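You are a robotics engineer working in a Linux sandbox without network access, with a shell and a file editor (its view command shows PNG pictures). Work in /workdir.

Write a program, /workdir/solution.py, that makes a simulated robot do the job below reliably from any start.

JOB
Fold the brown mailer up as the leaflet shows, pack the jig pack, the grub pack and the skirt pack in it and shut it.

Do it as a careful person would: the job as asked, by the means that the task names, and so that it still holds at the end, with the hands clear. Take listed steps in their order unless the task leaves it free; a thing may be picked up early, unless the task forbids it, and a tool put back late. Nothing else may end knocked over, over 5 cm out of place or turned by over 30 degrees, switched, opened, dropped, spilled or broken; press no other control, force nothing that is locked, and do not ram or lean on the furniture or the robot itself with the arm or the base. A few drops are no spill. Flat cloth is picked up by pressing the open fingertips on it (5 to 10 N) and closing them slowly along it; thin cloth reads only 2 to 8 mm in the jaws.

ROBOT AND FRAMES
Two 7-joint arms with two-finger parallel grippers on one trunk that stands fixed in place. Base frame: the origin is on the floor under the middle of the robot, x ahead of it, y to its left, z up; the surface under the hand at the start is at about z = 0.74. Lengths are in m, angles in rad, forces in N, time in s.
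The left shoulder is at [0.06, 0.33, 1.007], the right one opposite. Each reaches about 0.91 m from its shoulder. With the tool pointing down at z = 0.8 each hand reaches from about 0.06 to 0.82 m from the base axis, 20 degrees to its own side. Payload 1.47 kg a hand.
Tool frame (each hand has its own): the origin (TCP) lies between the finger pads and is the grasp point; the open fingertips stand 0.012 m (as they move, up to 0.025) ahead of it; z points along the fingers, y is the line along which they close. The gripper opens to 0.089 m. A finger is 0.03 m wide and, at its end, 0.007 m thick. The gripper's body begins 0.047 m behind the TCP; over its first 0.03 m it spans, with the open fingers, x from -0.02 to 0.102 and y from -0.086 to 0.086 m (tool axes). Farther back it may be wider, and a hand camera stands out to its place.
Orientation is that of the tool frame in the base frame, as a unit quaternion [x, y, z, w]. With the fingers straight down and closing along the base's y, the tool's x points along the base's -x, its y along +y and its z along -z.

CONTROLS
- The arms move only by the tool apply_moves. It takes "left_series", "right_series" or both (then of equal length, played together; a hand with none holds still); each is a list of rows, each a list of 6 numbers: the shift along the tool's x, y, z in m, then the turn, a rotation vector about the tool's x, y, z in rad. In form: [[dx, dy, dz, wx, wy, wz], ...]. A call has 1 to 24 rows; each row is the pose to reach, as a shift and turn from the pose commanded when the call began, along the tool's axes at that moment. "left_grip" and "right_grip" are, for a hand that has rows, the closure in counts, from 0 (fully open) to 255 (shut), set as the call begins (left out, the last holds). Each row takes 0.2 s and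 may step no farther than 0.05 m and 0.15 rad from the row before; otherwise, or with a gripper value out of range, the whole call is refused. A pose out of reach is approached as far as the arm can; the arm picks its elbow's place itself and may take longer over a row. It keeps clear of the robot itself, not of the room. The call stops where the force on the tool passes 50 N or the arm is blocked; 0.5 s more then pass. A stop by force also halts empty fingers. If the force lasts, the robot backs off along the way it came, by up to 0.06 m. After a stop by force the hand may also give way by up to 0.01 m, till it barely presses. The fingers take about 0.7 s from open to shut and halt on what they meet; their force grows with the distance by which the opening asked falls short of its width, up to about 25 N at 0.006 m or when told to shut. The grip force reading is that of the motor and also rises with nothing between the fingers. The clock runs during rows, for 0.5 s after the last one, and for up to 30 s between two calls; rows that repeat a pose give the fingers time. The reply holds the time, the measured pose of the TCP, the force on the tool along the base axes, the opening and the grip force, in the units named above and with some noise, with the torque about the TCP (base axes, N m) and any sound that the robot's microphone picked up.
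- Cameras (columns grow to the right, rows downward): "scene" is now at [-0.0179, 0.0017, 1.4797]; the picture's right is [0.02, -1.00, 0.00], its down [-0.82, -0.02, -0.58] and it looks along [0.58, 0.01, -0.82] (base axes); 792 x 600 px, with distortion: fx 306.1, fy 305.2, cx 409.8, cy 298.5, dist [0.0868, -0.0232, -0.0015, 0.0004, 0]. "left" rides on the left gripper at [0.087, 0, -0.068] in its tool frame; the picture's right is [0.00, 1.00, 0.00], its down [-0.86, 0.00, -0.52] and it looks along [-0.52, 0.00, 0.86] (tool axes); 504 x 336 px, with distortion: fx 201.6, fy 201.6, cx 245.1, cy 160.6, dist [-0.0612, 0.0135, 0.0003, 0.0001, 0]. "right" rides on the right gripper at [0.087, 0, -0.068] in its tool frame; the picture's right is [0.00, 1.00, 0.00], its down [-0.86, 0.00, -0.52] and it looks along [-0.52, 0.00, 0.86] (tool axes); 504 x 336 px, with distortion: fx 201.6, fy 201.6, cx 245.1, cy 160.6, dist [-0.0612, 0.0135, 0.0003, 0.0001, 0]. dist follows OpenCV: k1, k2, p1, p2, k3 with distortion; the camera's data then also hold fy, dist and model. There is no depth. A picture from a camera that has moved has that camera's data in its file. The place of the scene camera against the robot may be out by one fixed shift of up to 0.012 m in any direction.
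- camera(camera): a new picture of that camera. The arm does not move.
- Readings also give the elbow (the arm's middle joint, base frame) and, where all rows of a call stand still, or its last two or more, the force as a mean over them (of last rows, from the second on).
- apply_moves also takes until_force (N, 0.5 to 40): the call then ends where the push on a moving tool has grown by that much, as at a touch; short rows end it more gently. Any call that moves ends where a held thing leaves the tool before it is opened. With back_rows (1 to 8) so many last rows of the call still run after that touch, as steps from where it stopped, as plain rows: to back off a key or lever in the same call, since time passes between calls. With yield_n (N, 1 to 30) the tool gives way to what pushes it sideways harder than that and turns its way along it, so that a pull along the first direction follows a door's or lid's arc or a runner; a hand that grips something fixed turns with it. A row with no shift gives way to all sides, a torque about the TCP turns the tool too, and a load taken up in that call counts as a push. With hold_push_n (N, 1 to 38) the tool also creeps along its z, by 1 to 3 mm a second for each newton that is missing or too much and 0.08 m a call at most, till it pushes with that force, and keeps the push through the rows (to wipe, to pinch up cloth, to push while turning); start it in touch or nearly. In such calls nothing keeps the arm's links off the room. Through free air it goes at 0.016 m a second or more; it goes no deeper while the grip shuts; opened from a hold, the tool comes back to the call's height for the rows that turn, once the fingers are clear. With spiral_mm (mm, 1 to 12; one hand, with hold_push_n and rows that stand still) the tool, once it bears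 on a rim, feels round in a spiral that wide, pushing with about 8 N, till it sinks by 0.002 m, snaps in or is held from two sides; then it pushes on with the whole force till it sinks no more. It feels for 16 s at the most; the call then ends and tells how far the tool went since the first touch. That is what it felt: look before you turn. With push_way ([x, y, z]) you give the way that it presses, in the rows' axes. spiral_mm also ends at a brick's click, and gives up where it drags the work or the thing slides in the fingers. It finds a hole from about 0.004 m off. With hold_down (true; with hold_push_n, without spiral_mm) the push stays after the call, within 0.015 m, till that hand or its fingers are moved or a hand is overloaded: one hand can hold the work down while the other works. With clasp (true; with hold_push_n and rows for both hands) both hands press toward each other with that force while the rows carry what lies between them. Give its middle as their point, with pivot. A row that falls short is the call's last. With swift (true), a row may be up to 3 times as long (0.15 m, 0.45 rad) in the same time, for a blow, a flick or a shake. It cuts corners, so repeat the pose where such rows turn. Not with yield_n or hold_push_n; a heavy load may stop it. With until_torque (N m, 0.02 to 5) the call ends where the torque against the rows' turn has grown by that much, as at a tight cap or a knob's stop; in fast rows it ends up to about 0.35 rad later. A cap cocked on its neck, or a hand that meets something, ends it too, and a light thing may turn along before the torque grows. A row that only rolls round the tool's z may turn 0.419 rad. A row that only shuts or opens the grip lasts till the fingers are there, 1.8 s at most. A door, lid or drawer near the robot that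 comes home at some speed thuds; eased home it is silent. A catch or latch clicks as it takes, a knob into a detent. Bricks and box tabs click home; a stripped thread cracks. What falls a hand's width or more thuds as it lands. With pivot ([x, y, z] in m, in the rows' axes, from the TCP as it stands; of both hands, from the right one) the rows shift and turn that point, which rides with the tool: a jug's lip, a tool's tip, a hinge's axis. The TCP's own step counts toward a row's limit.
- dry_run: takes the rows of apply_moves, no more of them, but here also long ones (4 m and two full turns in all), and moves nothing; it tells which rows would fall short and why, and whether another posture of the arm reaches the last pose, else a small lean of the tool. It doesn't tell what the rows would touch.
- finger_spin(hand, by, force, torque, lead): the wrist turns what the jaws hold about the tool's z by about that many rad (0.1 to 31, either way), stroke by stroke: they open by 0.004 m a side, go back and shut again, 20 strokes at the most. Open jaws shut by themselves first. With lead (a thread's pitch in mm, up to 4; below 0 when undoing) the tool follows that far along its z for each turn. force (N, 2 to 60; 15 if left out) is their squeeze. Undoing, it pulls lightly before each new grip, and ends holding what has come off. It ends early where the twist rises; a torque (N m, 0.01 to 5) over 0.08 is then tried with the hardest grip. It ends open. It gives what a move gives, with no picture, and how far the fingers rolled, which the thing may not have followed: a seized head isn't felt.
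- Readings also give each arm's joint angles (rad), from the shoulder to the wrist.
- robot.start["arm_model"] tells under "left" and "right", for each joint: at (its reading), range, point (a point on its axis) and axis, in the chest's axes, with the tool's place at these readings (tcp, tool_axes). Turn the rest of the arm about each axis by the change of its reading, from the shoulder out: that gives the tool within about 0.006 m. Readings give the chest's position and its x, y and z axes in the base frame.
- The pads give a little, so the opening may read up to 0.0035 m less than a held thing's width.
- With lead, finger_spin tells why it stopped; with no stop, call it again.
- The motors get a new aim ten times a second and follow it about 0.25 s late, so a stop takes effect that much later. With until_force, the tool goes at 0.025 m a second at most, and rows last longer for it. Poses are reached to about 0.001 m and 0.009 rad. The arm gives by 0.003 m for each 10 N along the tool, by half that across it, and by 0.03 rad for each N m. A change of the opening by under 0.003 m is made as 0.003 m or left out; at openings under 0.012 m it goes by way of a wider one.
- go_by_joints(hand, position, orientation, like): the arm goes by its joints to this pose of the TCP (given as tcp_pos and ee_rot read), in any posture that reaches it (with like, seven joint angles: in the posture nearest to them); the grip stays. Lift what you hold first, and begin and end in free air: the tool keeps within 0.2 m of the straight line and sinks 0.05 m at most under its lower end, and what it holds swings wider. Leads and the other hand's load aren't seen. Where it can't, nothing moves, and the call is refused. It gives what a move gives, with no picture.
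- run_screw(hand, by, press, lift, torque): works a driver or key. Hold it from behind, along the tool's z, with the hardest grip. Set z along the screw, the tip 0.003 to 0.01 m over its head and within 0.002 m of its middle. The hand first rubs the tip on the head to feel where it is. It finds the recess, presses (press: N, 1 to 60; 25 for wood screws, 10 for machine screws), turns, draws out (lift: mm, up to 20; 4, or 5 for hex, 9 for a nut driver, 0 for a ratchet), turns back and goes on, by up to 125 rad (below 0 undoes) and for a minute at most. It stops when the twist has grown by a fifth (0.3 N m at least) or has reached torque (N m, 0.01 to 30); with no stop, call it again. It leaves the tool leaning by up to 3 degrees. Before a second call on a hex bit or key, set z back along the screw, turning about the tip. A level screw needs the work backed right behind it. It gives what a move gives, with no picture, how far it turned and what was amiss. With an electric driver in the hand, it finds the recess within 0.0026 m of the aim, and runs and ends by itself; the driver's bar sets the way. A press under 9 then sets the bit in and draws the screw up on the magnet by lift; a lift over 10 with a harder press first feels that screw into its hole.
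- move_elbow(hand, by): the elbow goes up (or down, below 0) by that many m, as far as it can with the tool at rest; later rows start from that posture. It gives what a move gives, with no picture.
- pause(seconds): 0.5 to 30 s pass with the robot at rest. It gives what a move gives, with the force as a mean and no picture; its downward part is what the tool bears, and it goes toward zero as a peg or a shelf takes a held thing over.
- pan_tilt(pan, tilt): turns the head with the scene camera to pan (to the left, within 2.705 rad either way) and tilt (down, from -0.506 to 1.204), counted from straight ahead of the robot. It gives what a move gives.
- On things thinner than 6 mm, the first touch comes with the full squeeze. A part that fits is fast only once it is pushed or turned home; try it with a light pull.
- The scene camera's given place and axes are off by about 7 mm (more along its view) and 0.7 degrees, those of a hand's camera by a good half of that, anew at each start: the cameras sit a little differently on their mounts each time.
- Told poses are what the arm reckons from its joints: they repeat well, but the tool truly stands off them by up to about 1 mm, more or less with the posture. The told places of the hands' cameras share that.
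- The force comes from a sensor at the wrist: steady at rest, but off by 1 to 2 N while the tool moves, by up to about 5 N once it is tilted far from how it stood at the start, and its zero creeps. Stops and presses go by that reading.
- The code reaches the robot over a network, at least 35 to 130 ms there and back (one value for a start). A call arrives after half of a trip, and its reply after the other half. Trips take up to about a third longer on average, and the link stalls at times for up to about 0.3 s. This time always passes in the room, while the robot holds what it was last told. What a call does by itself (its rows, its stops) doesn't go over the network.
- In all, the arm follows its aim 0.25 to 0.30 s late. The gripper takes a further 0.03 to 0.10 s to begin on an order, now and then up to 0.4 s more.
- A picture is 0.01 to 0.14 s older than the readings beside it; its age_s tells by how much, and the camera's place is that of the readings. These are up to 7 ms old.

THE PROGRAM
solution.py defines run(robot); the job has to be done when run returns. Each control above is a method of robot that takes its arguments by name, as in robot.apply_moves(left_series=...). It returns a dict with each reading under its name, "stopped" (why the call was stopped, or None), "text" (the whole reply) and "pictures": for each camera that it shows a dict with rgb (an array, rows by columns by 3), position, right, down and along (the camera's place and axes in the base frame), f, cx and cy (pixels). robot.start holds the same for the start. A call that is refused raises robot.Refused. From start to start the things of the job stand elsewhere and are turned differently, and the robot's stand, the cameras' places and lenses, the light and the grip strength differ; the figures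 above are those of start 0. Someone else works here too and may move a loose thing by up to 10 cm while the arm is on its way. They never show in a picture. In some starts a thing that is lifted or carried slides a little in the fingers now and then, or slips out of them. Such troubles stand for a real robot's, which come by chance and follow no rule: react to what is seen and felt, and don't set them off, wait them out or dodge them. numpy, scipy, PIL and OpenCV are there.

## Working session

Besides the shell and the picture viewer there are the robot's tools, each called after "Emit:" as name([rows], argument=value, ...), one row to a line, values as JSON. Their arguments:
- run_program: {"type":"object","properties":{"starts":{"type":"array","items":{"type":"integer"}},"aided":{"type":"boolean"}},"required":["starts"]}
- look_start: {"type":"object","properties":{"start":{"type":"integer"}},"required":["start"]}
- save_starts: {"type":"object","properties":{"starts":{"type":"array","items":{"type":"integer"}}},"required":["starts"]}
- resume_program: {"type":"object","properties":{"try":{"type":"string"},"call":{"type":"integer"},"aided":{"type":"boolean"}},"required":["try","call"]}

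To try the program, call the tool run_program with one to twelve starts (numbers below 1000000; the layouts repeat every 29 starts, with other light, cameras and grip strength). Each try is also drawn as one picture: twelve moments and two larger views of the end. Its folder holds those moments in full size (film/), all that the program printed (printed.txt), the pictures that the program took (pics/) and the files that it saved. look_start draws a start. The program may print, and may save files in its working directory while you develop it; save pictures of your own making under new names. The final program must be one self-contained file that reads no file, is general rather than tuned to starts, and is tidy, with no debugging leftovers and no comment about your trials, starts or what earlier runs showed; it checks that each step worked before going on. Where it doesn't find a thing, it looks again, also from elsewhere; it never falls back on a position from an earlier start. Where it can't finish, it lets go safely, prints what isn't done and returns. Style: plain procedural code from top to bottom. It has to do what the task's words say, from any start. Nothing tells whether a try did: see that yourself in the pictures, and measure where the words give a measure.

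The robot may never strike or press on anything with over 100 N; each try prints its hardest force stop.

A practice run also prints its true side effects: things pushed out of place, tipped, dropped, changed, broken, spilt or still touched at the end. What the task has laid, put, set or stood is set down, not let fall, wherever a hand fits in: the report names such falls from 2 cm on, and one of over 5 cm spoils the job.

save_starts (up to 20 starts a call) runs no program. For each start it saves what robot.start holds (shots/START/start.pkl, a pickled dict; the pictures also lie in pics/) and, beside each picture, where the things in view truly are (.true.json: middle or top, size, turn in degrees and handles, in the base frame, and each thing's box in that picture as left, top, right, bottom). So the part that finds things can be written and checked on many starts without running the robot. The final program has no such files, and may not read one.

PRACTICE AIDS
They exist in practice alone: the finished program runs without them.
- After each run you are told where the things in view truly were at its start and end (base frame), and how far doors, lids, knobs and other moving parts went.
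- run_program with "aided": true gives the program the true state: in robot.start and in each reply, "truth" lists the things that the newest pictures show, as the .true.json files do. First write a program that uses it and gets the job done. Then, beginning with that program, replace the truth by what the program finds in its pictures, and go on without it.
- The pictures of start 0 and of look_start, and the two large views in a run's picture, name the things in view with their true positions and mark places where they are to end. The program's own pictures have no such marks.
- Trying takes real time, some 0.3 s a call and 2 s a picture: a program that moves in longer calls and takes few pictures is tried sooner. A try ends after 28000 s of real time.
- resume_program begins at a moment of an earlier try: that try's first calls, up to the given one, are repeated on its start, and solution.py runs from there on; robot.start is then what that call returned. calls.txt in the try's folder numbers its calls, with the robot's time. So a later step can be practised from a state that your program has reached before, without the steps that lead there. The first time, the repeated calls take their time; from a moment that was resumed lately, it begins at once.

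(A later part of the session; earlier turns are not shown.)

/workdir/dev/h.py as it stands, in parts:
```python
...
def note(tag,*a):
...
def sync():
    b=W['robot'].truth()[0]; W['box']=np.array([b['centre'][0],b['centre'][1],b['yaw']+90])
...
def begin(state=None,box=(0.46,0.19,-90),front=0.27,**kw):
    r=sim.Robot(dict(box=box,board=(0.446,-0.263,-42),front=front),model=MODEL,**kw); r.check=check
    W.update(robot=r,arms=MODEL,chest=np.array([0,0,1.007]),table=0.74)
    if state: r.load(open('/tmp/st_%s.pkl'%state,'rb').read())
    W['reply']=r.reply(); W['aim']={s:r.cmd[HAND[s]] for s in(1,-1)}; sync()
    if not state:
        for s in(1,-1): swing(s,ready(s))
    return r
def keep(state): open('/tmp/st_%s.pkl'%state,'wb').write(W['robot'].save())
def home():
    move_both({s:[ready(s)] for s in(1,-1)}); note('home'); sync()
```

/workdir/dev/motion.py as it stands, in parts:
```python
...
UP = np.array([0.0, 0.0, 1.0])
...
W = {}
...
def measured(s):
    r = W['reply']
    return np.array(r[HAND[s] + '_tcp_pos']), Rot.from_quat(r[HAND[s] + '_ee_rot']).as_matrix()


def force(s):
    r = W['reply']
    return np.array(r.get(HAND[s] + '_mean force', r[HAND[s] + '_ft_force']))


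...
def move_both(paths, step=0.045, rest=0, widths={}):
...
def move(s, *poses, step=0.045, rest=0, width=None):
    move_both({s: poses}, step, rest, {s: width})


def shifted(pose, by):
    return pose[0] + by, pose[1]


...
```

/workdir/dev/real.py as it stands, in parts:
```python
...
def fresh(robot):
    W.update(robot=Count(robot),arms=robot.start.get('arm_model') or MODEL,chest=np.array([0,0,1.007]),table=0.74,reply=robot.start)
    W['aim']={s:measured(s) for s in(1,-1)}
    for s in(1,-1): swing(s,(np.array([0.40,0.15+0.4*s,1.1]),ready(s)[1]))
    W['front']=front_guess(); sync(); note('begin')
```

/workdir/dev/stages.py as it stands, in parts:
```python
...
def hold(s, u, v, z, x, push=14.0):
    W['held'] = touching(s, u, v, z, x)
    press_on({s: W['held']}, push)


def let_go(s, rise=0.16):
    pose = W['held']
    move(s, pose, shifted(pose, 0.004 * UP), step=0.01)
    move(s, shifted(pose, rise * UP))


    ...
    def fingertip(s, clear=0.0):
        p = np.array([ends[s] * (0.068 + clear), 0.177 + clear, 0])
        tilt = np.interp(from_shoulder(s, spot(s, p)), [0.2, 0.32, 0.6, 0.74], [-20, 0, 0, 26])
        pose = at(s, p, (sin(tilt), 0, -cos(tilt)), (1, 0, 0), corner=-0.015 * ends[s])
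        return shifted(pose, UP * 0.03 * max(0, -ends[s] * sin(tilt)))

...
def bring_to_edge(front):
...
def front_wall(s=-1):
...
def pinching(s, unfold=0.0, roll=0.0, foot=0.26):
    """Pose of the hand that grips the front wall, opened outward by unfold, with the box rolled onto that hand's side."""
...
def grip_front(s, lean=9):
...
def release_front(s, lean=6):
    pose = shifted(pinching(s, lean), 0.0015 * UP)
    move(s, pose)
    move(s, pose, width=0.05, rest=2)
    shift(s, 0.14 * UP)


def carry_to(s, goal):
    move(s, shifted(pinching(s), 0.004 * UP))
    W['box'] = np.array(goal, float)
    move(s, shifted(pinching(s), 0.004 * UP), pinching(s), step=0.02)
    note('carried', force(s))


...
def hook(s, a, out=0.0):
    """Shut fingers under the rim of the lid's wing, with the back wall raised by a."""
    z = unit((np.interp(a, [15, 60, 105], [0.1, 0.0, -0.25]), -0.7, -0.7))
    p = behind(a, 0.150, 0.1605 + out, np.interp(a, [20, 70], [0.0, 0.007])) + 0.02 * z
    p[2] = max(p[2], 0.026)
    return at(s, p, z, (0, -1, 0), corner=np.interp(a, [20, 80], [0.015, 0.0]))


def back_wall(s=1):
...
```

```bash
cd /workdir/dev; cat stages.py
```

```text
DOWN = (0, 0, -1)
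FRONT_HINGE = np.array([-0.0665, 0, 0.0015])
BACK_HINGE = np.array([0.0665, 0, 0.0015])


def ready(s):
    return np.array([0.42, 0.15 + 0.27 * s, W['table'] + 0.30]), frame(DOWN, (1, 0.5 * s, 0))


def bear_down(hands, push, zero):
    """Lower these hands until each presses on the table with this force."""
    for _ in range(8):
        missing = {s: push * UP - (force(s) - zero[s]) for s in hands}
        note('hold', *[force(s) - zero[s] for s in hands])
        if all(m[2] < 0.2 * push for m in missing.values()):
            return
        paths = {}
        for s, m in missing.items():
            inward = unit(np.array([0.06, 0.33 * s, 0]) - W['aim'][s][0] * [1, 1, 0])
            ahead = m[2] * (0.0002 * inward - 0.00065 * UP) - 0.0003 * m * [1, 1, 0]
            paths[s] = [shifted(W['aim'][s], ahead * min(1, 0.007 / np.linalg.norm(ahead)))]
        move_both(paths, step=0.004, rest=2)
    raise Setback('the mailer could not be pressed down')


def touching(s, u, v, z, x):
    """Pose in which the shut fingers just touch the flat card."""
    pose = at(s, (u, v, 0.003), z, x)
    return shifted(pose, UP * (0.015 * abs(pose[1][2, 0]) + 0.006 * abs(pose[1][2, 1])))


def press_on(poses, push, height=0.16):
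    move_both({s: [shifted(p, height * UP)] for s, p in poses.items()}, widths={s: 0 for s in poses})
    move_both({s: [shifted(p, 0.03 * UP), shifted(p, 0.004 * UP)] for s, p in poses.items()}, rest=2)
    zero = {s: force(s) for s in poses}
    move_both({s: [p, shifted(p, -0.0004 * push * UP)] for s, p in poses.items()}, step=0.003, rest=2)
    bear_down(poses, push, zero)


def hold(s, u, v, z, x, push=14.0):
    W['held'] = touching(s, u, v, z, x)
    press_on({s: W['held']}, push)


def let_go(s, rise=0.16):
    pose = W['held']
    move(s, pose, shifted(pose, 0.004 * UP), step=0.01)
    move(s, shifted(pose, rise * UP))


def from_shoulder(s, p):
    return np.hypot(p[0] - 0.06, p[1] - 0.33 * s)


def leading(s, goal):
    """1 if this side of the blank has to go toward the front to reach the goal, else -1."""
    start = W['box']
    before, ahead = spot(s, (0, 0.175, 0)), way(s, (1, 0, 0))
    W['box'] = goal
    travel = (spot(s, (0, 0.175, 0)) - before) @ (ahead + way(s, (1, 0, 0)))
    W['box'] = start
    return 1 if travel < 0 else -1


def slide_to(goal):
    """Push the flat blank with a fingertip in a corner between side flap and ear on either side."""
    def fingertip(s, clear=0.0):
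        p = np.array([ends[s] * (0.068 + clear), 0.177 + clear, 0])
        tilt = np.interp(from_shoulder(s, spot(s, p)), [0.2, 0.32, 0.6, 0.74], [-20, 0, 0, 26])
        pose = at(s, p, (sin(tilt), 0, -cos(tilt)), (1, 0, 0), corner=-0.015 * ends[s])
        return shifted(pose, UP * 0.03 * max(0, -ends[s] * sin(tilt)))

    start = W['box'].copy()
    ends = {s: leading(s, goal) for s in (1, -1)}
    press_on({s: fingertip(s, 0.009) for s in ends}, 1.5, 0.1)
    sink = {s: W['aim'][s][0] - fingertip(s, 0.009)[0] for s in ends}
    paths = {s: [] for s in ends}
    for k in np.linspace(0, 1, 9):
        W['box'] = start + k * (goal - start)
        for s in ends:
            paths[s].append(shifted(fingertip(s), sink[s]))
    move_both(paths, step=0.012, rest=2)
    note('slid', force(1), force(-1), ends)
    move_both({s: [shifted(fingertip(s, 0.004), 0.004 * UP), shifted(fingertip(s, 0.004), 0.14 * UP)] for s in ends})


def bring_to_edge(front):
    goal = np.array([front + 0.105, 0.19, 0])
    for _ in range(5):
        if np.all(np.abs(W['box'] - goal) < [0.007, 0.02, 4]):
            return
        direct = all(leading(s, goal) == 1 for s in (1, -1))
        slide_to(goal if direct else goal + (0.06, 0, 0))
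        sync()
    raise Setback('the blank could not be slid to the table edge')


def overbend(s, push, hinge, zero, corner=0.015, goal=147):
    extra = 0.0
    for _ in range(6):
        p = tip_in_box(s, corner=corner)
        angle = np.degrees(np.arctan2(p[2] - 0.0033, (p[0] - hinge) * np.sign(hinge)))
        felt = np.linalg.norm(force(s) - zero)
        note('overbend', round(angle, 1), force(s) - zero)
        if angle > goal - 2 or felt > 15:
            break
        extra += min(0.005, 0.0012 * (goal - angle))
        move(s, shifted(push(138), -extra * UP), step=0.003, rest=2)
    wait(4)
    note('held')


def front_wall(s=-1):
    def push(a, r=0.060):
        lean = np.interp(a, [45, 90, 135], [38, 25, 3])
        radial, out = np.array([-cos(a), 0, sin(a)]), np.array([-sin(a), 0, -cos(a)])
        back = np.array([-sin(lean), 0, cos(lean)])
        p = 0.0735 * radial - np.interp(a, [0, 25], [0.024, 0.0735 - r]) * back if a < 90 - lean else r * radial
        return at(s, FRONT_HINGE + p + 0.0015 * out + (0, 0.07, 0), -back + (0, -0.12, 0), (1, 0, 0), corner=0.015)

    hold(-s, 0.016, 0.0, (0, -0.5, -0.87), (1, 0, 0), 15)
    before = at(s, (-0.149, 0.07, -0.02), (0.1, -0.12, -1), (1, 0, 0), corner=0.015)
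    move(s, shifted(before, 0.15 * UP), width=0)
    move(s, before, shifted(push(0), way(s, (-0.003, 0, -0.003))), step=0.03, rest=2)
    zero = force(s)
    move(s, shifted(push(12), way(s, (-0.001, 0, 0))), push(25), step=0.008, rest=2)
    note('front 25', force(s) - zero)
    move(s, *[push(a) for a in range(34, 139, 8)], rest=2)
    overbend(s, push, -0.0665, zero)
    move(s, *[push(a) for a in range(138, 70, -16)], shifted(push(70), 0.1 * UP))
    note('front wall')
    let_go(-s)


def pinching(s, unfold=0.0, roll=0.0, foot=0.26):
    """Pose of the hand that grips the front wall, opened outward by unfold, with the box rolled onto that hand's side."""
    p, R = at(s, (-0.0665, 0.04, 0.044), (0, -sin(38), -cos(38)), (0, -1, 0))
    for point, axis, angle in ((FRONT_HINGE, (0, -s, 0), unfold), ((0, foot, 0), (-s, 0, 0), roll)):
        about, step = spot(s, np.array(point)), turn(way(s, axis), angle)
        p, R = about + step @ (p - about), step @ R
    return p + W.get('sink', 0), R


def grip_front(s, lean=9):
    W['sink'] = np.zeros(3)
    pose = pinching(s, lean)
    move(s, shifted(pose, 0.14 * UP), width=0.05)
    move(s, shifted(pose, 0.05 * UP), pose, rest=2)
    zero = force(s)
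    move(s, pose, width=0, rest=3)
    note('gripped', force(s) - zero, opening(s))
    move(s, pinching(s), rest=2)
    bear_down([s], 3.0, {s: zero})
    W['sink'] = W['aim'][s][0] - pinching(s)[0]
    note('upright', W['sink'])


def release_front(s, lean=6):
    pose = shifted(pinching(s, lean), 0.0015 * UP)
    move(s, pose)
    move(s, pose, width=0.05, rest=2)
    shift(s, 0.14 * UP)


def carry_to(s, goal):
    move(s, shifted(pinching(s), 0.004 * UP))
    W['box'] = np.array(goal, float)
    move(s, shifted(pinching(s), 0.004 * UP), pinching(s), step=0.02)
    note('carried', force(s))


def behind(a, r, v, gap):
    return BACK_HINGE + turn((0, -1, 0), a) @ (r, v, -gap)


def hook(s, a, out=0.0):
    """Shut fingers under the rim of the lid's wing, with the back wall raised by a."""
    z = unit((np.interp(a, [15, 60, 105], [0.1, 0.0, -0.25]), -0.7, -0.7))
    p = behind(a, 0.150, 0.1605 + out, np.interp(a, [20, 70], [0.0, 0.007])) + 0.02 * z
    p[2] = max(p[2], 0.026)
    return at(s, p, z, (0, -1, 0), corner=np.interp(a, [20, 80], [0.015, 0.0]))


def back_wall(s=1):
    def press(a, r=0.06):
        z = (np.interp(a, [105, 135], [-0.5, -0.05]), np.interp(a, [110, 130], [-0.6, -0.2]), -1)
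        return at(s, behind(a, r, 0.065, 0.007), z, (0, -1, 0))

    move(s, shifted(hook(s, 5, 0.03), 0.14 * UP), width=0)
    move(-s, pinching(-s, roll=10), step=0.012, rest=2)
    note('tilted', force(-s), zs())
    move(s, hook(s, 5, 0.03), hook(s, 5), hook(s, 20), rest=2)
    note('under', force(s))
    move(-s, pinching(-s), step=0.008, rest=2)
    note('level', force(s), force(-s))
    for a in (35, 50, 65, 80, 98):
        move(s, hook(s, a - 8), hook(s, a), rest=2)
        note('back up', a, force(s), force(-s))
    move(s, *[hook(s, a) for a in range(91, 35, -9)])
    note('back released')
    release_front(-s)
    hold(-s, 0.0, 0.22, (0, -0.3, -0.95), (0, 1, 0))
    zero = force(s)
    move(s, *[hook(s, a) for a in range(45, 106, 10)])
    note('back 105')
    move(s, press(112, 0.15), press(117, 0.12), press(123, 0.09), press(129), press(135), press(138), step=0.02, rest=2)
    overbend(s, press, 0.0665, zero, 0.0)
    move(s, press(135), press(120), press(105), shifted(press(105), way(s, (0.06, 0.02, 0.0))), shifted(press(105), way(s, (0.08, 0.16, 0.05))), step=0.02)
    note('back wall')
    let_go(-s)


def ears(s, peak=162):
    z, x = (0, -0.8, -0.6), (1, 0, 0)

    def finger(end, a, clear=0.0):
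        """Fingertip against the outside of the ear at this end, when that is folded in by a."""
        along, normal = np.array([-end * sin(a), cos(a), 0]), np.array([end * cos(a), sin(a), 0])
        corner = (0.069 * end, 0.105, 0.024) + 0.046 * along + (0.0015 + 0.005 * sin(a) + clear) * normal
        return at(s, corner + (0.015 * end * np.clip(cos(a) * 3, -1, 1), 0, 0), z, x)

    out = way(s, (0, 0.06, 0.02))
    move(s, shifted(finger(1, 0, 0.02), out + way(s, (0, 0.03, 0.1))), width=0)
    for end in (1, -1):
        start = finger(end, 0, 0.02)
        move(s, shifted(start, out), start, *[finger(end, a) for a in np.linspace(0, peak, 12)], rest=8)
        note('ear in', force(s))
        move(s, *[finger(end, a) for a in (145, 125, 105, 85, 65)], shifted(finger(end, 65), out + way(s, (0, 0.02, 0))))
        note('ear')


def pad(s, v, h, lean, tilt, width, finger):
    """Tip of the outer (1) or inner (-1) finger at v, h; leaning outward and tilted to the front."""
    x = np.array([cos(tilt), 0, sin(tilt)])
    z = np.array([sin(tilt) * cos(lean), -sin(lean), -cos(tilt) * cos(lean)])
    return at(s, (-0.003, v, h), z, x, width, (0, finger, 0))


def side_up(s, foot):
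    def raising(a):
        lean, tilt = np.interp(a, [30, 90], [42, 8]), np.interp(a, [20, 70], [0, 28])
        v, h = 0.108 + 0.151 * cos(a) + 0.0015 * sin(a), 0.151 * sin(a)
        reach = np.interp(a, [12, 30], [0.022, 0.016])
        return pad(s, v - reach * sin(lean), max(h - reach * cos(lean), 0.009), lean, tilt, 0.06, 1)

    first = shifted(raising(8), way(s, (0, 0.075, 0)))
    move(s, shifted(first, 0.12 * UP), width=0.06)
    move(-s, pinching(-s, 0, 7, foot), step=0.01)
    note('rolled', force(-s))
    move(s, shifted(raising(8), way(s, (0, 0.03, 0.06))), shifted(raising(8), way(s, (0, 0.03, 0))), raising(8), raising(14), rest=2)
    note('under', force(s))
    move(-s, pinching(-s), step=0.005, rest=2)
    note('level', force(s), force(-s))
    move(s, *[raising(a) for a in np.linspace(14, 90, 11)], rest=2)
    note('wall up', force(s))
    move(s, *[raising(a) for a in (80, 70, 60, 50)], shifted(raising(50), way(s, (0, 0.02, 0.04))))
    note('wall free', force(s))


def side_roll(s):
    def inner(v, h, lean, width=0.07):
        return pad(s, v, h, lean, 28, width, -1)

    def raising(a):
        return inner(0.108 + 0.135 * cos(a) + 0.012 * sin(a), 0.135 * sin(a) - 0.012 * cos(a), np.interp(a, [40, 90], [45, 10]))

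    def rolling(a):
        return inner(0.1045 - 0.052 * sin(a) + 0.009 * cos(a), 0.077 + 0.052 * cos(a) + 0.005 * sin(a), np.interp(a, [0, 70], [10, 18]))

    move(s, shifted(raising(38), way(s, (0, 0.035, 0.06))), width=0.07)
    move(s, shifted(raising(38), way(s, (0, 0.035, 0))), *[raising(a) for a in np.linspace(38, 90, 7)], rest=2)
    note('wall up', force(s))
    for a in (15, 30, 45, 60, 75, 85):
        move(s, rolling(a), step=0.008, rest=2)
        note('roll', a, force(s))
    for a, lean in ((0, 18), (20, 12), (40, 4), (55, 0), (70, 0), (82, 0), (90, 0)):
        r = np.interp(a, [0, 50], [0.048, 0.034])
        v, h = 0.101 - r * cos(a) - 0.0015 * sin(a), 0.0745 - r * sin(a) + 0.006 * cos(a)
        w = (0.1105 - v) / cos(lean) - 0.004 * (a == 90)
        move(s, inner(v + 0.002 * (a == 90), h, lean, w), width=w, step=0.006, rest=2)
        note('down', a, force(s), opening(s))
    move(s, W['aim'][s], width=0.03, rest=2)
    shift(s, 0.1 * UP + way(s, (-0.04, 0, 0)))
    note('side')
```

```bash
cd /workdir/dev; cat real.py main.py build.sh h.py; cat /tmp/t.py; cat vis.py
```

```text
np.set_printoptions(precision=4,suppress=True,linewidth=220)
import time
LOG=open('log.txt','w'); T0=time.time()
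def say(*a):
    LOG.write(' '.join(str(x) for x in a)+'\n'); LOG.flush()
QUIET={'hold'}
STATE=open('state.txt','w')
def plain(x):
    if isinstance(x,np.ndarray): return ('ARR',x.tolist())
    if isinstance(x,dict): return {k:plain(v) for k,v in x.items()}
    if isinstance(x,(list,tuple)): return type(x)(plain(v) for v in x)
    return x.item() if isinstance(x,np.generic) else x
def arrays(x):
    if isinstance(x,tuple) and len(x)==2 and isinstance(x[0],str) and x[0]=='ARR': return np.array(x[1])
    if isinstance(x,dict): return {k:arrays(v) for k,v in x.items()}
    if isinstance(x,(list,tuple)): return type(x)(arrays(v) for v in x)
    return x
def resume(robot):
    W.update(arrays(RESUME[1])); W.update(robot=Count(robot),arms=MODEL,reply=robot.start); W['robot'].n=RESUME[0]; note('resumed')
LAST={}
def short(n): return ''.join(w[0] for w in n.split()).upper() if n not in('lid',) else 'lid'
def truth(): return {x['name'].replace('brown mailer ',''):x for x in W['reply'].get('truth',[])}
def note(tag,*a):
    if tag in QUIET: return
    ch=[]
    for n,x in truth().items():
        if 'now' in x and abs(x['now']-LAST.get(n,0))>0.9: ch.append('%s=%.0f'%(short(n),x['now'])); LAST[n]=x['now']
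        if n=='brown mailer' or n.endswith('pack'):
            pose=(round(x['centre'][0],3),round(x['centre'][1],3),round(x['centre'][2],3),round(x['yaw']+90,1),x['tilt'])
            if pose!=LAST.get(n): ch.append(n[:4]+str(pose)); LAST[n]=pose
    STATE.write('%d %r\n'%(W['robot'].n,plain({k:v for k,v in W.items() if k not in('robot','reply','arms')}))); STATE.flush()
    extra=[(k,v) for k,v in W['reply'].items() if 'sound' in k or 'micro' in k or 'heard' in k]
    say('%5.1f'%W['reply']['time_s'],'#%d'%W['robot'].n,tag,*[np.round(x,1) if isinstance(x,np.ndarray) and np.abs(x).max()>0.3 else x for x in a],' '.join(ch),*extra)
def sync():
    b=truth()['brown mailer']; W['box']=np.array([b['centre'][0],b['centre'][1],b['yaw']+90])
class Count:
    def __init__(s,r): s.r=r; s.n=0; s.start=r.start; s.Refused=r.Refused; s.keys=set()
    def __getattr__(s,k):
        def f(**kw):
            s.n+=1; r=getattr(s.r,k)(**kw)
            for key,v in r.items():
                if not key.startswith(('left_','right_')) and key not in('text','pictures','truth','stopped','time_s','chest position','chest axes','head pan, tilt') and 'joints allow' not in key and k!='dry_run': say('   NOTE #%d'%s.n,key,':',str(v)[:200])
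            return r
        return f
def begin(robot,fresh=True):
    W.update(robot=Count(robot),arms=robot.start.get('arm_model') or MODEL,chest=np.array([0,0,1.007]),table=0.74,reply=robot.start)
    if 'left_tcp_pos' not in robot.start: wait(0.5)
    W['aim']={s:measured(s) for s in(1,-1)}
    if fresh:
        for s in(1,-1): swing(s,ready(s))
        W['robot'].camera(camera='scene'); wait(0.5); say(len(truth()),[short(n) for n in truth()])
    sync(); note('begin')
def home():
    move_both({s:[ready(s)] for s in(1,-1)}); note('home'); sync()
def run(robot):
    try: main(robot)
    except Setback as e: note('SETBACK',e,force(1),force(-1))
    say('real %.0f s'%(time.time()-T0))
MODEL={'left': {'at': [1.32121, -0.36774, -0.78714, 2.13454, -0.26861, 1.2816, -2.49792], 'range': [[-3.05433, 3.05433], [-2.02458, 2.05949], [-3.05433, 3.05433], [-0.05236, 3.15905], [-3.05433, 3.05433], [-1.65806, 3.10669], [-3.05433, 3.05433]], 'point': [[0.06, 0.33, 0.0], [0.06, 0.33, 0.0], [0.034, 0.4321, 0.2734], [0.0786, 0.4077, 0.2867], [0.37, 0.2135, 0.2611], [0.37, 0.2135, 0.2611], [0.4307, 0.1676, 0.1642]], 'axis': [[0.0, 0.0, -1.0], [0.969, 0.247, 0.0], [0.0888, -0.3484, -0.9331], [0.5207, 0.8149, -0.2547], [-0.7652, 0.5778, 0.2841], [0.6025, 0.7981, -0.0001], [-0.0008, 0.0008, 1.0]], 'slides': [False, False, False, False, False, False, False], 'tcp': [0.4308, 0.1675, 0.0144], 'tool_axes': [[-1.0, 0.003, -0.0008], [0.003, 1.0, -0.0008], [0.0008, -0.0008, -1.0]]}, 'right': {'at': [0.64455, -0.18378, -0.39078, 2.09527, -0.07435, 1.21772, -2.85588], 'range': [[-3.05433, 3.05433], [-2.02458, 2.05949], [-3.05433, 3.05433], [-0.05236, 3.15905], [-3.05433, 3.05433], [-1.65806, 3.10669], [-3.05433, 3.05433]], 'point': [[0.06, -0.33, 0.0], [0.06, -0.33, 0.0], [0.0172, -0.3622, 0.2881],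 [0.0674, -0.3495, 0.2969], [0.403, -0.257, 0.251], [0.403, -0.257, 0.251], [0.4759, -0.2356, 0.1539]], 'axis': [[0.0, 0.0, 1.0], [-0.6008, 0.7994, 0.0], [-0.1461, -0.1098, 0.9832], [-0.2561, 0.9641, 0.0696], [0.9003, 0.2641, -0.346], [-0.2816, 0.9595, -0.0001], [-0.0001, -0.0002, -1.0]], 'slides': [False, False, False, False, False, False, False], 'tcp': [0.4759, -0.2356, 0.0041], 'tool_axes': [[-1.0, 0.0002, 0.0001], [0.0002, 1.0, -0.0001], [-0.0001, -0.0002, -1.0]]}}
def front_guess():
    c=W['robot'].camera(camera='scene')['pictures']['scene']
    xs=np.arange(0.17,0.5,0.002); best=[]
    for y in np.arange(-0.35,0.6,0.05):
        d=np.c_[xs,0*xs+y,0*xs+0.74]-c['position']; z=d@c['along']; a,b=d@c['right']/z,d@c['down']/z; r2=a*a+b*b; g=1+c['dist'][0]*r2+c['dist'][1]*r2*r2
        px=c['rgb'][(c['cy']+c['fy']*b*g).astype(int),(c['cx']+c['f']*a*g).astype(int)].astype(float)
        k=(px[:,1]>1.15*px[:,0])&(px[:,1]>50); best.append(xs[np.argmax(k)])
    wait(0.5); say('front',np.median(best)); return 0.24+0.05*round((np.median(best)-0.24)/0.05)
def zs(): return {short(n):round(x['centre'][2]-0.7415,3) for n,x in truth().items() if 'now' in x}
def fresh(robot):
    W.update(robot=Count(robot),arms=robot.start.get('arm_model') or MODEL,chest=np.array([0,0,1.007]),table=0.74,reply=robot.start)
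    W['aim']={s:measured(s) for s in(1,-1)}
    for s in(1,-1): swing(s,(np.array([0.40,0.15+0.4*s,1.1]),ready(s)[1]))
    W['front']=front_guess(); sync(); note('begin')
def dry(s,pose):
    p0,R0=W['aim'][s]; p,R=pose
    r=W['robot'].dry_run(**{HAND[s]+'_series':[np.r_[R0.T@(p-p0),rotvec(R0.T@R)].tolist()]}); return r['text'].replace('\n',' | ')[:150]
def main(robot):
    W.update(robot=Count(robot),arms=robot.start.get('arm_model') or MODEL,chest=np.array([0,0,1.007]),table=0.74,reply=robot.start)
    W['aim']={s:measured(s) for s in(1,-1)}
    for s in(1,-1): swing(s,(np.array([0.40,0.15+0.4*s,1.1]),ready(s)[1]))
    front=front_guess(); sync(); note('begin')
    box=W['box'].copy(); W['box']=np.array([0.35,0.19,0])
    def low(lean,deep,side=0.12,v=0.07):
        back=np.array([-sin(lean),0,cos(lean)])
        return at(-1,np.array([-0.144,v,0])-deep*back,-back+(0,-side,0),(1,0,0),corner=0.015)
    move(-1,shifted(low(35,0.02),0.1*UP),width=0)
    for lean in (40,35,30,25):
        for deep in (0.022,0.014): say(lean,deep,dry(-1,low(lean,deep)))
    move(-1,ready(-1)); W['box']=box
    def drag(push,step,d,tip,width=0,v=0.15):
        sync(); start=W['box'].copy(); goal=start+d
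        f=lambda s: tip(s,v)
        poses={s:f(s) for s in(1,-1)}
        move_both({s:[shifted(p,0.03*UP),shifted(p,0.004*UP)] for s,p in poses.items()},rest=2,widths={1:width,-1:width})
        zero={s:force(s) for s in poses}
        move_both({s:[p,shifted(p,-0.0004*push*UP)] for s,p in poses.items()},step=0.003,rest=2); bear_down(poses,push,zero)
        sink={s:W['aim'][s][0]-f(s)[0] for s in(1,-1)}; paths={1:[],-1:[]}
        for k in np.linspace(0,1,3)[1:]:
            W['box']=start+k*(goal-start)
            for s in paths: paths[s].append(shifted(f(s),sink[s]))
        move_both(paths,step=step); F=[(force(s)-zero[s]).round(1) for s in(1,-1)]
        move_both({s:[shifted(f(s),0.004*UP),shifted(f(s),0.03*UP)] for s in paths}); sync()
        say(push,step,width,v,d,W['box']-start,F)
    flat=lambda s,v: touching(s,0,v,(0,-0.02,-1),(1,0,0))
    edge=lambda s,v: touching(s,0,v,(0,-0.3,-1),(1,0,0))
    padd=lambda s,v: at(s,(0,v,0.0045),(0,0.3,-1),(1,0,0),0.03,(0,-1,0))
    move_both({s:[shifted(flat(s,0.15),0.1*UP)] for s in(1,-1)})
    A=np.array([0.02,0,15.]); 
    for k,(push,step,tip,v) in enumerate(((4,0.008,flat,0.15),(4,0.025,flat,0.15),(9,0.008,flat,0.15),(9,0.025,flat,0.15),(2,0.015,flat,0.15),(6,0.015,edge,0.15),(6,0.015,flat,0.225),(6,0.015,edge,0.225))):
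        drag(push,step,A*(-1)**k,tip,0,v)
#!/bin/bash
# build.sh [run call]
cd /workdir/dev; (cat motion.py; echo; echo; [ -f vision.py ] && cat vision.py; echo; echo; cat stages.py real.py main.py
if [ -n "$1" ]; then echo "RESUME=($2,$(grep "^$2 " ../runs/$1/state.txt | tail -1 | cut -d' ' -f2-))"; fi) > ../solution.py; python -m py_compile ../solution.py
import sys,os,pickle,time; sys.path.insert(0,'/workdir/dev')
import sim, numpy as np
np.set_printoptions(precision=4,suppress=True,linewidth=220)
MODEL=pickle.load(open('/workdir/shots/1/start.pkl','rb'))['arm_model']
G={}
for f in ('motion','stages'): exec(compile(open('/workdir/dev/%s.py'%f).read(),f,'exec'),G)
globals().update({k:v for k,v in G.items() if not k.startswith('__')})
QUIET=set(os.environ.get('Q','hold,table,edge').split(','))
def short(n): return ''.join(w[0] for w in n.split()).upper() if n not in('lid',) else 'lid'
LAST={}
def note(tag,*a):
    if tag in QUIET: return
    r=W['robot']; t=r.truth(); ch=[]
    for x in t:
        if 'now' in x:
            n=x['name'][13:]
            if abs(x['now']-LAST.get(n,0))>0.9: ch.append('%s=%.0f'%(short(n),x['now'])); LAST[n]=x['now']
    b=t[0]; pose=(round(b['centre'][0],3),round(b['centre'][1],3),round(b['yaw']+90,1),b['tilt'])
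    if pose!=LAST.get('pose'): ch.append(str(pose)); LAST['pose']=pose
    print('%5.1f'%r.d.time,tag,*[np.round(x,1) if isinstance(x,np.ndarray) and np.abs(x).max()>0.3 else x for x in a],' '.join(ch),'||',r.touched(),*['IK:'+k for k in sorted(BAD)]); BAD.clear()
G['note']=note
BAD=set(); Q={}
def check(h,p,R,jump=False):
    s=1 if h=='left' else -1
    if not jump and s in Q and np.linalg.norm(p-Q[s][1])<0.015 and np.abs(R-Q[s][2]).max()<0.07: return
    q,e=posture(s,(p,R),None if jump or s not in Q else Q[s][0].copy())
    if jump or s not in Q: q[[4,6]]=(q[[4,6]]+np.pi)%(2*np.pi)-np.pi
    Q[s]=(q,p,R); rg=np.array(MODEL[h]['range']); mg=np.minimum(q-rg[:,0],rg[:,1]-q)
    if e>1e-3: BAD.add('%s reach'%h); del Q[s]
    elif q[3]<0.75: BAD.add('%s far'%h)
    for i in np.where(mg<0.2)[0]: BAD.add('%s j%d%s'%(h,i+1,'!' if mg[i]<0 else ''))
    if abs(q[5])<0.12 : BAD.add('%s j6~0'%h)
def sync():
    b=W['robot'].truth()[0]; W['box']=np.array([b['centre'][0],b['centre'][1],b['yaw']+90])
G['sync']=sync
G['zs']=lambda: {short(n):round(W['robot'].d.geom(n).xpos[2]-0.7415,3) for n in('left lid wing','tuck flap')}
def begin(state=None,box=(0.46,0.19,-90),front=0.27,**kw):
    r=sim.Robot(dict(box=box,board=(0.446,-0.263,-42),front=front),model=MODEL,**kw); r.check=check
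    W.update(robot=r,arms=MODEL,chest=np.array([0,0,1.007]),table=0.74)
    if state: r.load(open('/tmp/st_%s.pkl'%state,'rb').read())
    W['reply']=r.reply(); W['aim']={s:r.cmd[HAND[s]] for s in(1,-1)}; sync()
    if not state:
        for s in(1,-1): swing(s,ready(s))
    return r
def keep(state): open('/tmp/st_%s.pkl'%state,'wb').write(W['robot'].save())
def home():
    move_both({s:[ready(s)] for s in(1,-1)}); note('home'); sync()
exec(open('/workdir/dev/h.py').read())
r=begin(box=(0.6,0.224,-144),front=0.34)
try:
    bring_to_edge(0.34)
    front_wall(); sync(); keep('front')
    grip_front(-1); carry_to(-1,(0.46,0.19,0)); back_wall(); home(); keep('back')
    grip_front(-1); ears(1); release_front(-1); home(); grip_front(1); carry_to(1,(0.46,0.25,0)); ears(-1); keep('ears')
    r.flap=False; side_up(-1,0.26); keep('sideup'); side_roll(-1); keep('side')
except Setback as e: note('SETBACK',e)
import cv2,json,numpy as np,glob
def load(f):
    c=json.load(open(f.replace('.png','.json'))); c={k:(np.array(v) if isinstance(v,list) else v) for k,v in c.items()}
    c['rgb']=cv2.imread(f)[:,:,::-1].copy(); return c
def project(c,P):
    d=np.asarray(P,float)-c['position']; z=d@c['along']; x=d@c['right']/z; y=d@c['down']/z
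    k1,k2,p1,p2,k3=c['dist']; r2=x*x+y*y; g=1+k1*r2+k2*r2**2+k3*r2**3
    xd=x*g+2*p1*x*y+p2*(r2+2*x*x); yd=y*g+p1*(r2+2*y*y)+2*p2*x*y
    uv=np.stack([c['cx']+c['f']*xd,c['cy']+c['fy']*yd],-1)
    uv[(z<=0.01)|(r2>3.2)]=-1e4
    return uv
def ortho(c,x0,x1,y0,y1,z,res):
    xs=np.arange(x1,x0,-res); ys=np.arange(y1,y0,-res)
    X,Y=np.meshgrid(xs,ys,indexing='ij'); P=np.stack([X,Y,np.full_like(X,z)],-1)
    uv=project(c,P).astype(np.float32)
    return cv2.remap(c['rgb'],uv[...,0],uv[...,1],cv2.INTER_CUBIC),uv
```

View /workdir/start0/pics/000_scene.png

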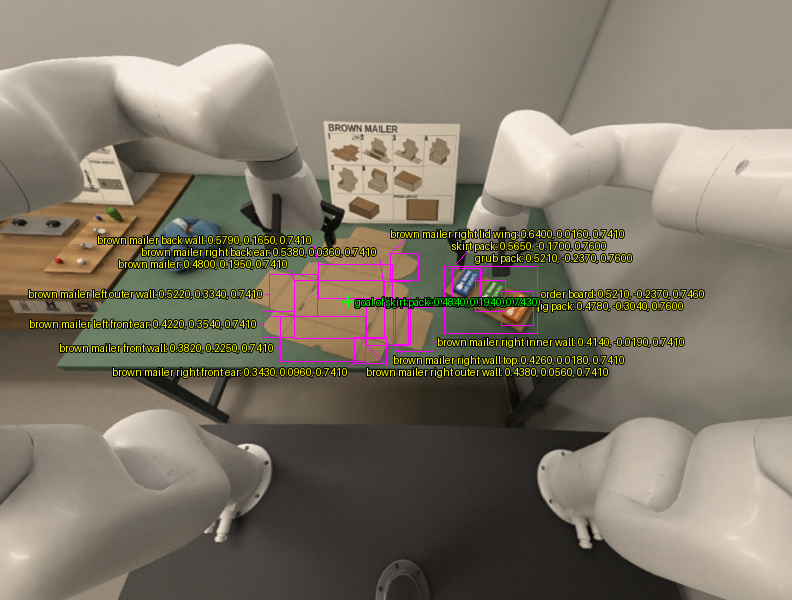

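```bash
cd /workdir/dev; python - <<'E'
import re
s=open('stages.py').read()
old=s[s.index("    sink = {s: W['aim'][s][0] - fingertip(s, 0.009)[0] for s in ends}"):s.index("    paths = {s: [] for s in ends}")]
new='''    sink = {s: (measured(s)[0] - fingertip(s, 0.009)[0] + 0.0008) * UP for s in ends}
    note('touch', sink)
    move_both({s: [shifted(fingertip(s, 0.009), sink[s])] for s in ends})
'''
s=s.replace(old,new)
open('stages.py','w').write(s)
E
cat > main.py <<'E'
def main(robot):
    fresh(robot)
    bring_to_edge(W['front']); note('at edge')
    front_wall(); sync()
    grip_front(-1); carry_to(-1,(np.clip(0.46,W['front']+0.11,W['front']+0.19),0.19,0)); note('carried')
    back_wall(); home()
E
./build.sh; python /tmp/t.py 2>&1 | cut -c1-260 | head -70
```

```text
 12.4 touch {1: array([0.    , 0.    , 0.0003]), -1: array([0.    , 0.    , 0.0002])} (0.6, 0.224, -54.0, 0.0) || 
 19.6 slid [ 0.23 -0.05  0.08] [0. 0. 0.] {1: 1, -1: -1} (0.505, 0.191, 0.0, 0.0) || L outer wall|L tip 4N, L tip|L wall top 1N, R outer wall|R tip 2N, R front ear|R tip 2N, L back ear|L tip 3N, R tip|R wall top 1N
 27.2 touch {1: array([0.    , 0.    , 0.0002]), -1: array([0.    , 0.    , 0.0002])}  || 
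 31.0 slid [0.18 0.   0.04] [0.18 0.   0.04] {1: 1, -1: 1} (0.445, 0.19, 0.0, 0.0) || L outer wall|L tip 0N, L tip|L wall top 0N, R outer wall|R tip 0N, R tip|R wall top 0N
 46.6 front 25 [-1.5 -0.  -3.5] FW=24 || front wall|R tip 3N
 50.4 overbend 135.6 [-3.5 -0.   2.8] FW=135 LFE=-2 RFE=-2 || front wall|R tip 4N, front wall|L body ~6mm
 51.8 overbend 138.2 [-1.7  0.   6.7] FW=138 LFE=-4 RFE=-4 || front wall|R tip 6N, front wall|L body ~4mm
 53.2 overbend 140.7 [-2.   0.   9.8] FW=140 LFE=-5 RFE=-5 || front wall|R tip 8N, front wall|L body ~3mm
 54.6 overbend 143.0 [-2.2  0.  13.6] FW=142 LFE=-7 RFE=-7 (0.445, 0.19, 0.1, 0.0) || front wall|R tip 10N, front wall|L body ~2mm, front wall|L link ~7mm
 56.0 overbend 145.4 [-2.2  0.1 17.5] FW=145 LFE=-10 RFE=-10 || front wall|R tip 13N, front wall|L body ~1mm, front wall|L link ~5mm
 60.0 held  || front wall|R tip 13N, front wall|L body ~1mm, front wall|L link ~5mm
 62.2 front wall FW=80 LFE=-0 RFE=-0 (0.446, 0.19, 0.4, 0.0) || front wall|R tip 13N, front wall|L body ~1mm, front wall|L link ~6mm
 71.0 gripped [ 0.   -0.01 -0.14] 0.0027  || front wall|R link ~5mm, front wall|R tip 11N
 73.6 upright [-0.0004 -0.0005 -0.002 ] FW=90 || front wall|R tip 5N, front wall|R link ~5mm
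 75.4 carried [-1.6 -0.   3.3] (0.459, 0.19, 0.0, 0.0) || front wall|R tip 6N, front wall|R link ~5mm
 80.2 tilted [ 0.03  0.05 -0.22] {'LLW': np.float64(0.047), 'TF': np.float64(0.021)} FW=86 RLW=2 ROW=1 RWT=2 RIW=2 (0.46, 0.185, 0.6, 10.1) || front wall|R tip 6N, front wall|R link ~5mm
 82.4 under [0. 0. 0.] (0.459, 0.185, 0.7, 9.8) || front wall|R tip 5N, front wall|R link ~5mm
 84.4 level [-0.3  1.2 -0.6] [ 0.5 -2.4  3.2] FW=98 BW=2 LLW=3 RLW=-0 ROW=0 RWT=-0 RIW=-0 (0.46, 0.188, -0.6, 8.0) || front wall|R tip 9N, L lid wing|L tip 1N, front wall|R link ~5mm
 85.8 back up 35 [ 0.8  1.7 -0.4] [-0.4 -2.1  3.4] FW=106 lid=1 (0.457, 0.188, -0.4, 16.4) || front wall|R tip 9N, L lid wing|L tip 2N, front wall|R link ~5mm
 87.2 back up 50 [ 0.5  1.6 -0.5] [-0.8 -1.9  3.4] FW=114 LLW=4 (0.454, 0.188, -0.4, 24.5) || front wall|R tip 8N, L lid wing|L tip 2N, front wall|R link ~5mm
 88.6 back up 65 [ 0.5  1.4 -0.6] [-1.1 -1.6  3.4] FW=121 (0.45, 0.188, -0.3, 31.3) || front wall|R tip 8N, L lid wing|L tip 2N, front wall|R link ~5mm
 90.0 back up 80 [0. 0. 0.] [ 0.2 -0.6  2.3] FW=90 BW=-0 lid=-0 LLW=-0 (0.46, 0.189, 0.0, 0.0) || front wall|R tip 7N, L lid wing|L tip 2N, front wall|R link ~5mm
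 91.4 back up 98 [0. 0. 0.] [ 0.2 -0.6  2.2] (0.46, 0.189, -0.1, 0.0) || front wall|R tip 5N, front wall|R link ~5mm
 93.4 back released  || front wall|R tip 5N, front wall|R link ~5mm
108.8 back 105 FW=80 || front wall|R tip 5N, front wall|R link ~5mm
112.4 overbend 132.5 [0. 0. 0.]  || 
113.8 overbend 136.0 [0. 0. 0.]  || 
115.2 overbend 139.9 [0. 0. 0.]  || 
116.6 overbend 144.4 [0. 0. 0.]  || 
118.0 overbend 147.5 [0. 0. 0.]  || 
122.0 held  || 
126.2 back wall  || 
132.0 home  || 
139.0 gripped [-0.04  0.01 -0.11] 0.0027  || front wall|R link ~5mm, front wall|R tip 10N
141.6 upright [-0.0004 -0.0005 -0.002 ] FW=90 || front wall|R tip 5N, front wall|R link ~5mm
150.0 ear in [0. 0. 0.]  || front wall|R tip 5N, front wall|R link ~5mm
152.0 ear  || front wall|R tip 5N, front wall|R link ~5mm
158.4 ear in [ 0.9  0.6 -0. ] LFE=162 (0.459, 0.188, -0.1, 0.0) || front wall|R tip 9N, front wall|R link ~5mm, L front ear|L tip 3N
160.4 ear LFE=90 || front wall|R tip 5N, L front ear|L tip 1N, front wall|R link ~5mm
167.4 home FW=81 LFE=89 || front wall|R tip 5N, front wall|R link ~5mm
174.4 gripped [-0.   -0.01 -0.08] 0.0027 (0.459, 0.189, -0.1, 0.0) || front wall|L tip 11N, front wall|L link ~5mm
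177.0 upright [-0.0006  0.0002 -0.002 ] FW=90 || front wall|L tip 6N, front wall|L link ~5mm
179.4 carried [-0.  -1.6  3.3] (0.459, 0.249, -0.1, 0.0) || front wall|L tip 6N, front wall|L link ~5mm
187.8 ear in [0. 0. 0.]  || front wall|L tip 5N, front wall|L link ~5mm
189.8 ear (0.459, 0.25, -0.1, 0.0) || front wall|L tip 5N, front wall|L link ~5mm
196.2 ear in [ 0.9 -0.6 -0. ] RFE=162 (0.459, 0.251, 0.0, 0.0) || front wall|L tip 8N, front wall|L link ~5mm, R front ear|R tip 3N
198.2 ear RFE=90 (0.459, 0.25, 0.0, 0.0) || front wall|L tip 5N, R front ear|R tip 1N, front wall|L link ~5mm
200.8 rolled [ 0.09 -0.01 -0.29] FW=87 LLW=2 LOW=2 LWT=1 LIW=1 RFE=89 (0.459, 0.252, -0.4, 7.4) || front wall|L tip 5N, front wall|L link ~5mm
203.0 under [0. 0. 0.] (0.459, 0.253, -0.4, 7.1) || front wall|L tip 5N, front wall|L link ~5mm
205.2 level [ 0.  -0.5 -0.7] [-0.1  1.2  1.8] FW=90 LLW=0 LOW=0 LWT=-0 LIW=-0 ROW=9 RWT=5 RIW=5 (0.459, 0.251, 0.1, 0.0) || front wall|L tip 5N, front wall|L link ~5mm, R inner wall|R tip 1N
208.4 wall up [ 0.5 -1.1 -0.4] RFE=90 ROW=87 (0.459, 0.25, -0.1, 0.4) || front wall|L tip 6N, R inner wall|R tip 1N, front wall|L link ~5mm IK:right j6~0
210.0 wall free [0. 0. 0.] RFE=89 ROW=42 RWT=-0 RIW=-0 (0.459, 0.25, 0.0, 0.0) || front wall|L tip 5N, R inner wall|R tip 1N, front wall|L link ~5mm IK:right j6~0
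214.0 wall up [-0.1 -0.9 -0.2] RFE=90 ROW=86 RWT=5 RIW=5 || front wall|L tip 5N, front wall|L link ~5mm, R inner wall|R rib 1N IK:right j6~0
215.6 roll 15 [ 0.  -1.6  1.3] ROW=90 RWT=10 RIW=10 || front wall|L tip 5N, R inner wall|R rib 2N, front wall|L link ~5mm
217.0 roll 30 [ 0.2 -3.4  0.9] RWT=17 RIW=14 (0.459, 0.252, 0.1, 0.0) || front wall|L tip 6N, R inner wall|R rib 3N, front wall|L link ~5mm, R inner wall|R tip 4N
218.4 roll 45 [ 0.2 -3.4  1.3] RWT=32 || front wall|L tip 6N, R inner wall|R tip 4N, front wall|L link ~5mm
219.8 roll 60 [ 0.1 -3.   1.9] RWT=47 || front wall|L tip 6N, R inner wall|R tip 3N, front wall|L link ~5mm
221.2 roll 75 [ 0.  -2.6  3. ] RWT=56 RIW=20 || front wall|L tip 6N, R inner wall|R tip 4N, front wall|L link ~5mm
222.6 roll 85 [ 0.  -1.8  3.2] RWT=58 RIW=30 || front wall|L tip 6N, R inner wall|R tip 4N, front wall|L link ~5mm
223.8 down 0 [ 0.5 -1.2  3.2] 0.0604 ROW=89 RWT=65 (0.46, 0.251, 0.1, 0.0) || front wall|L tip 7N, R inner wall|R tip 4N, front wall|L link ~5mm
225.2 down 20 [ 0.7 -0.2  3.7] 0.0512 RIW=50 (0.459, 0.252, 0.2, 0.0) || front wall|L tip 8N, R inner wall|R tip 4N, front wall|L link ~5mm, R outer wall|R tip 7N
226.6 down 40 [0.6 0.  3.6] 0.0392 ROW=87 RWT=74 RIW=60 (0.459, 0.252, 0.1, 0.0) || front wall|L tip 8N, R inner wall|R tip 5N, R outer wall|R tip 8N, front wall|L link ~5mm
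227.8 down 55 [0.7 0.1 3.9] 0.0307 RWT=72 RIW=76 || front wall|L tip 7N, R outer wall|R tip 13N, R inner wall|R tip 4N, front wall|L link ~5mm
229.2 down 70 [0.1 0.8 2.9] 0.0232 ROW=88 RWT=67 RIW=95 (0.459, 0.251, 0.0, 0.0) || front wall|L tip 6N, R outer wall|R tip 7N, R inner wall|R tip 4N, front wall|L link ~5mm, R link|R outer wall ~6mm, R link|R wall top ~7mm
230.4 down 82 [0.  1.4 1.9] 0.016 RWT=63 RIW=109 || front wall|L tip 6N, R outer wall|R tip 4N, R inner wall|R tip 3N, front wall|L link ~5mm, R link|R outer wall ~6mm, R link|R wall top ~7mm
231.6 down 90 [-0.   1.3  3.8] 0.0088 ROW=90 RWT=58 RIW=122 || front wall|L tip 6N, R outer wall|R tip 11N, R inner wall|R tip 9N, front wall|L link ~5mm, R link|R outer wall ~6mm, R link|R wall top ~6mm, R inner wall|R link ~6mm
234.0 side ROW=47 RWT=38 RIW=67 (0.459, 0.251, -0.1, 0.0) || front wall|L tip 7N, R inner wall|R tip 3N, front wall|L link ~5mm, R link|R outer wall ~7mm, R link|R wall top ~8mm, R outer wall|R tip 2N, R tip|R wall top 2N
```

```bash
cd /workdir/dev; python - <<'E'
s=open('stages.py').read()
old=s[s.index("    move(-s, pinching(-s), step=0.008, rest=2)\n    note('level', force(s), force(-s))\n    for a in (35"):s.index("    zero = force(s)\n    move(s, *[hook(s, a) for a in range(45, 106, 10)])")]
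new='''    move(-s, pinching(-s), step=0.008, rest=2)
    note('level', force(s), force(-s))
    release_front(-s)
    note('released', force(s))
    hold(-s, 0.016, 0.0, (0, -0.5, -0.87), (1, 0, 0), 15)
    note('holding', force(s))
    for a in (35, 50, 65, 80, 98):
        move(s, hook(s, a - 8), hook(s, a), rest=2)
        note('back up', a, force(s), force(-s))
    move(s, *[hook(s, a) for a in range(91, 35, -9)])
    note('back released')
    let_go(-s)
    hold(-s, 0.0, 0.22, (0, -0.3, -0.95), (0, 1, 0))
'''
s=s.replace(old,new)
open('stages.py','w').write(s)
E
cat > /tmp/t.py <<'E'
exec(open('/workdir/dev/h.py').read())
r=begin('front',front=0.34)
try:
    grip_front(-1); carry_to(-1,(0.46,0.19,0)); back_wall(); home(); keep('back')
except Setback as e: note('SETBACK',e)
E
python /tmp/t.py 2>&1 | cut -c1-260 | head -70
```

```text
 71.0 gripped [-0.   -0.01 -0.14] 0.0027 FW=81 (0.446, 0.19, 0.4, 0.0) || front wall|R tip 11N, front wall|R link ~5mm
 73.6 upright [-0.0004 -0.0005 -0.002 ] FW=90 || front wall|R tip 5N, front wall|R link ~5mm
 75.4 carried [-1.6 -0.   3.3] (0.459, 0.19, 0.0, 0.0) || front wall|R tip 6N, front wall|R link ~5mm
 80.2 tilted [ 0.03  0.05 -0.22] {'LLW': np.float64(0.047), 'TF': np.float64(0.021)} FW=86 RLW=2 ROW=1 RWT=2 RIW=2 (0.46, 0.185, 0.6, 10.1) || front wall|R tip 6N, front wall|R link ~5mm
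 82.4 under [0. 0. 0.] (0.459, 0.185, 0.7, 9.8) || front wall|R tip 5N, front wall|R link ~5mm
 84.4 level [-0.3  1.2 -0.6] [ 0.5 -2.4  3.2] FW=98 BW=2 LLW=3 RLW=-0 ROW=0 RWT=-0 RIW=-0 (0.46, 0.188, -0.6, 8.0) || front wall|R tip 9N, front wall|R link ~5mm, L lid wing|L tip 1N
 87.8 released [ 0.1  0.1 -0.4] FW=80 BW=1 LLW=2 ROW=1 (0.459, 0.188, -0.6, 7.8) || front wall|R tip 9N, L lid wing|L tip 1N, front wall|R link ~5mm
 96.0 holding [ 0.1  0.9 -1.8] BW=10 lid=5 LLW=10 ROW=0 (0.46, 0.187, -1.0, 0.0) || L lid wing|L tip 2N
 97.4 back up 35 [ 1.2  1.2 -1.9] [ 2.5  1.2 18.5] BW=21 lid=8 LLW=21 || L lid wing|L tip 3N
 98.8 back up 50 [ 0.9  0.9 -2.2] [ 2.1  1.  18.5] BW=34 lid=6 LLW=29 || L lid wing|L tip 3N
100.2 back up 65 [ 1.   1.1 -2.5] [ 1.8  0.9 18.5] BW=48 lid=5 LLW=35 (0.46, 0.187, -1.1, 0.0) || L lid wing|L tip 3N, lid|R camera ~5mm
101.6 back up 80 [0. 0. 0.] [ 1.4  0.7 18.5] BW=18 lid=-1 LLW=19 (0.46, 0.187, -1.0, 0.0) || L lid wing|L tip 3N, lid|R camera 2N
103.0 back up 98 [0. 0. 0.] [ 1.2  0.6 18.5]  || 
105.0 back released  || 
117.2 back 105 (0.46, 0.187, -1.1, 0.0) || 
120.8 overbend 132.5 [0. 0. 0.]  || 
122.2 overbend 136.0 [0. 0. 0.]  || 
123.6 overbend 139.9 [0. 0. 0.]  || 
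125.0 overbend 144.4 [0. 0. 0.]  || 
126.4 overbend 147.5 [0. 0. 0.]  || 
130.4 held  || 
134.6 back wall  || 
140.4 home FW=81 (0.464, 0.187, -1.1, 18.2) || 
```

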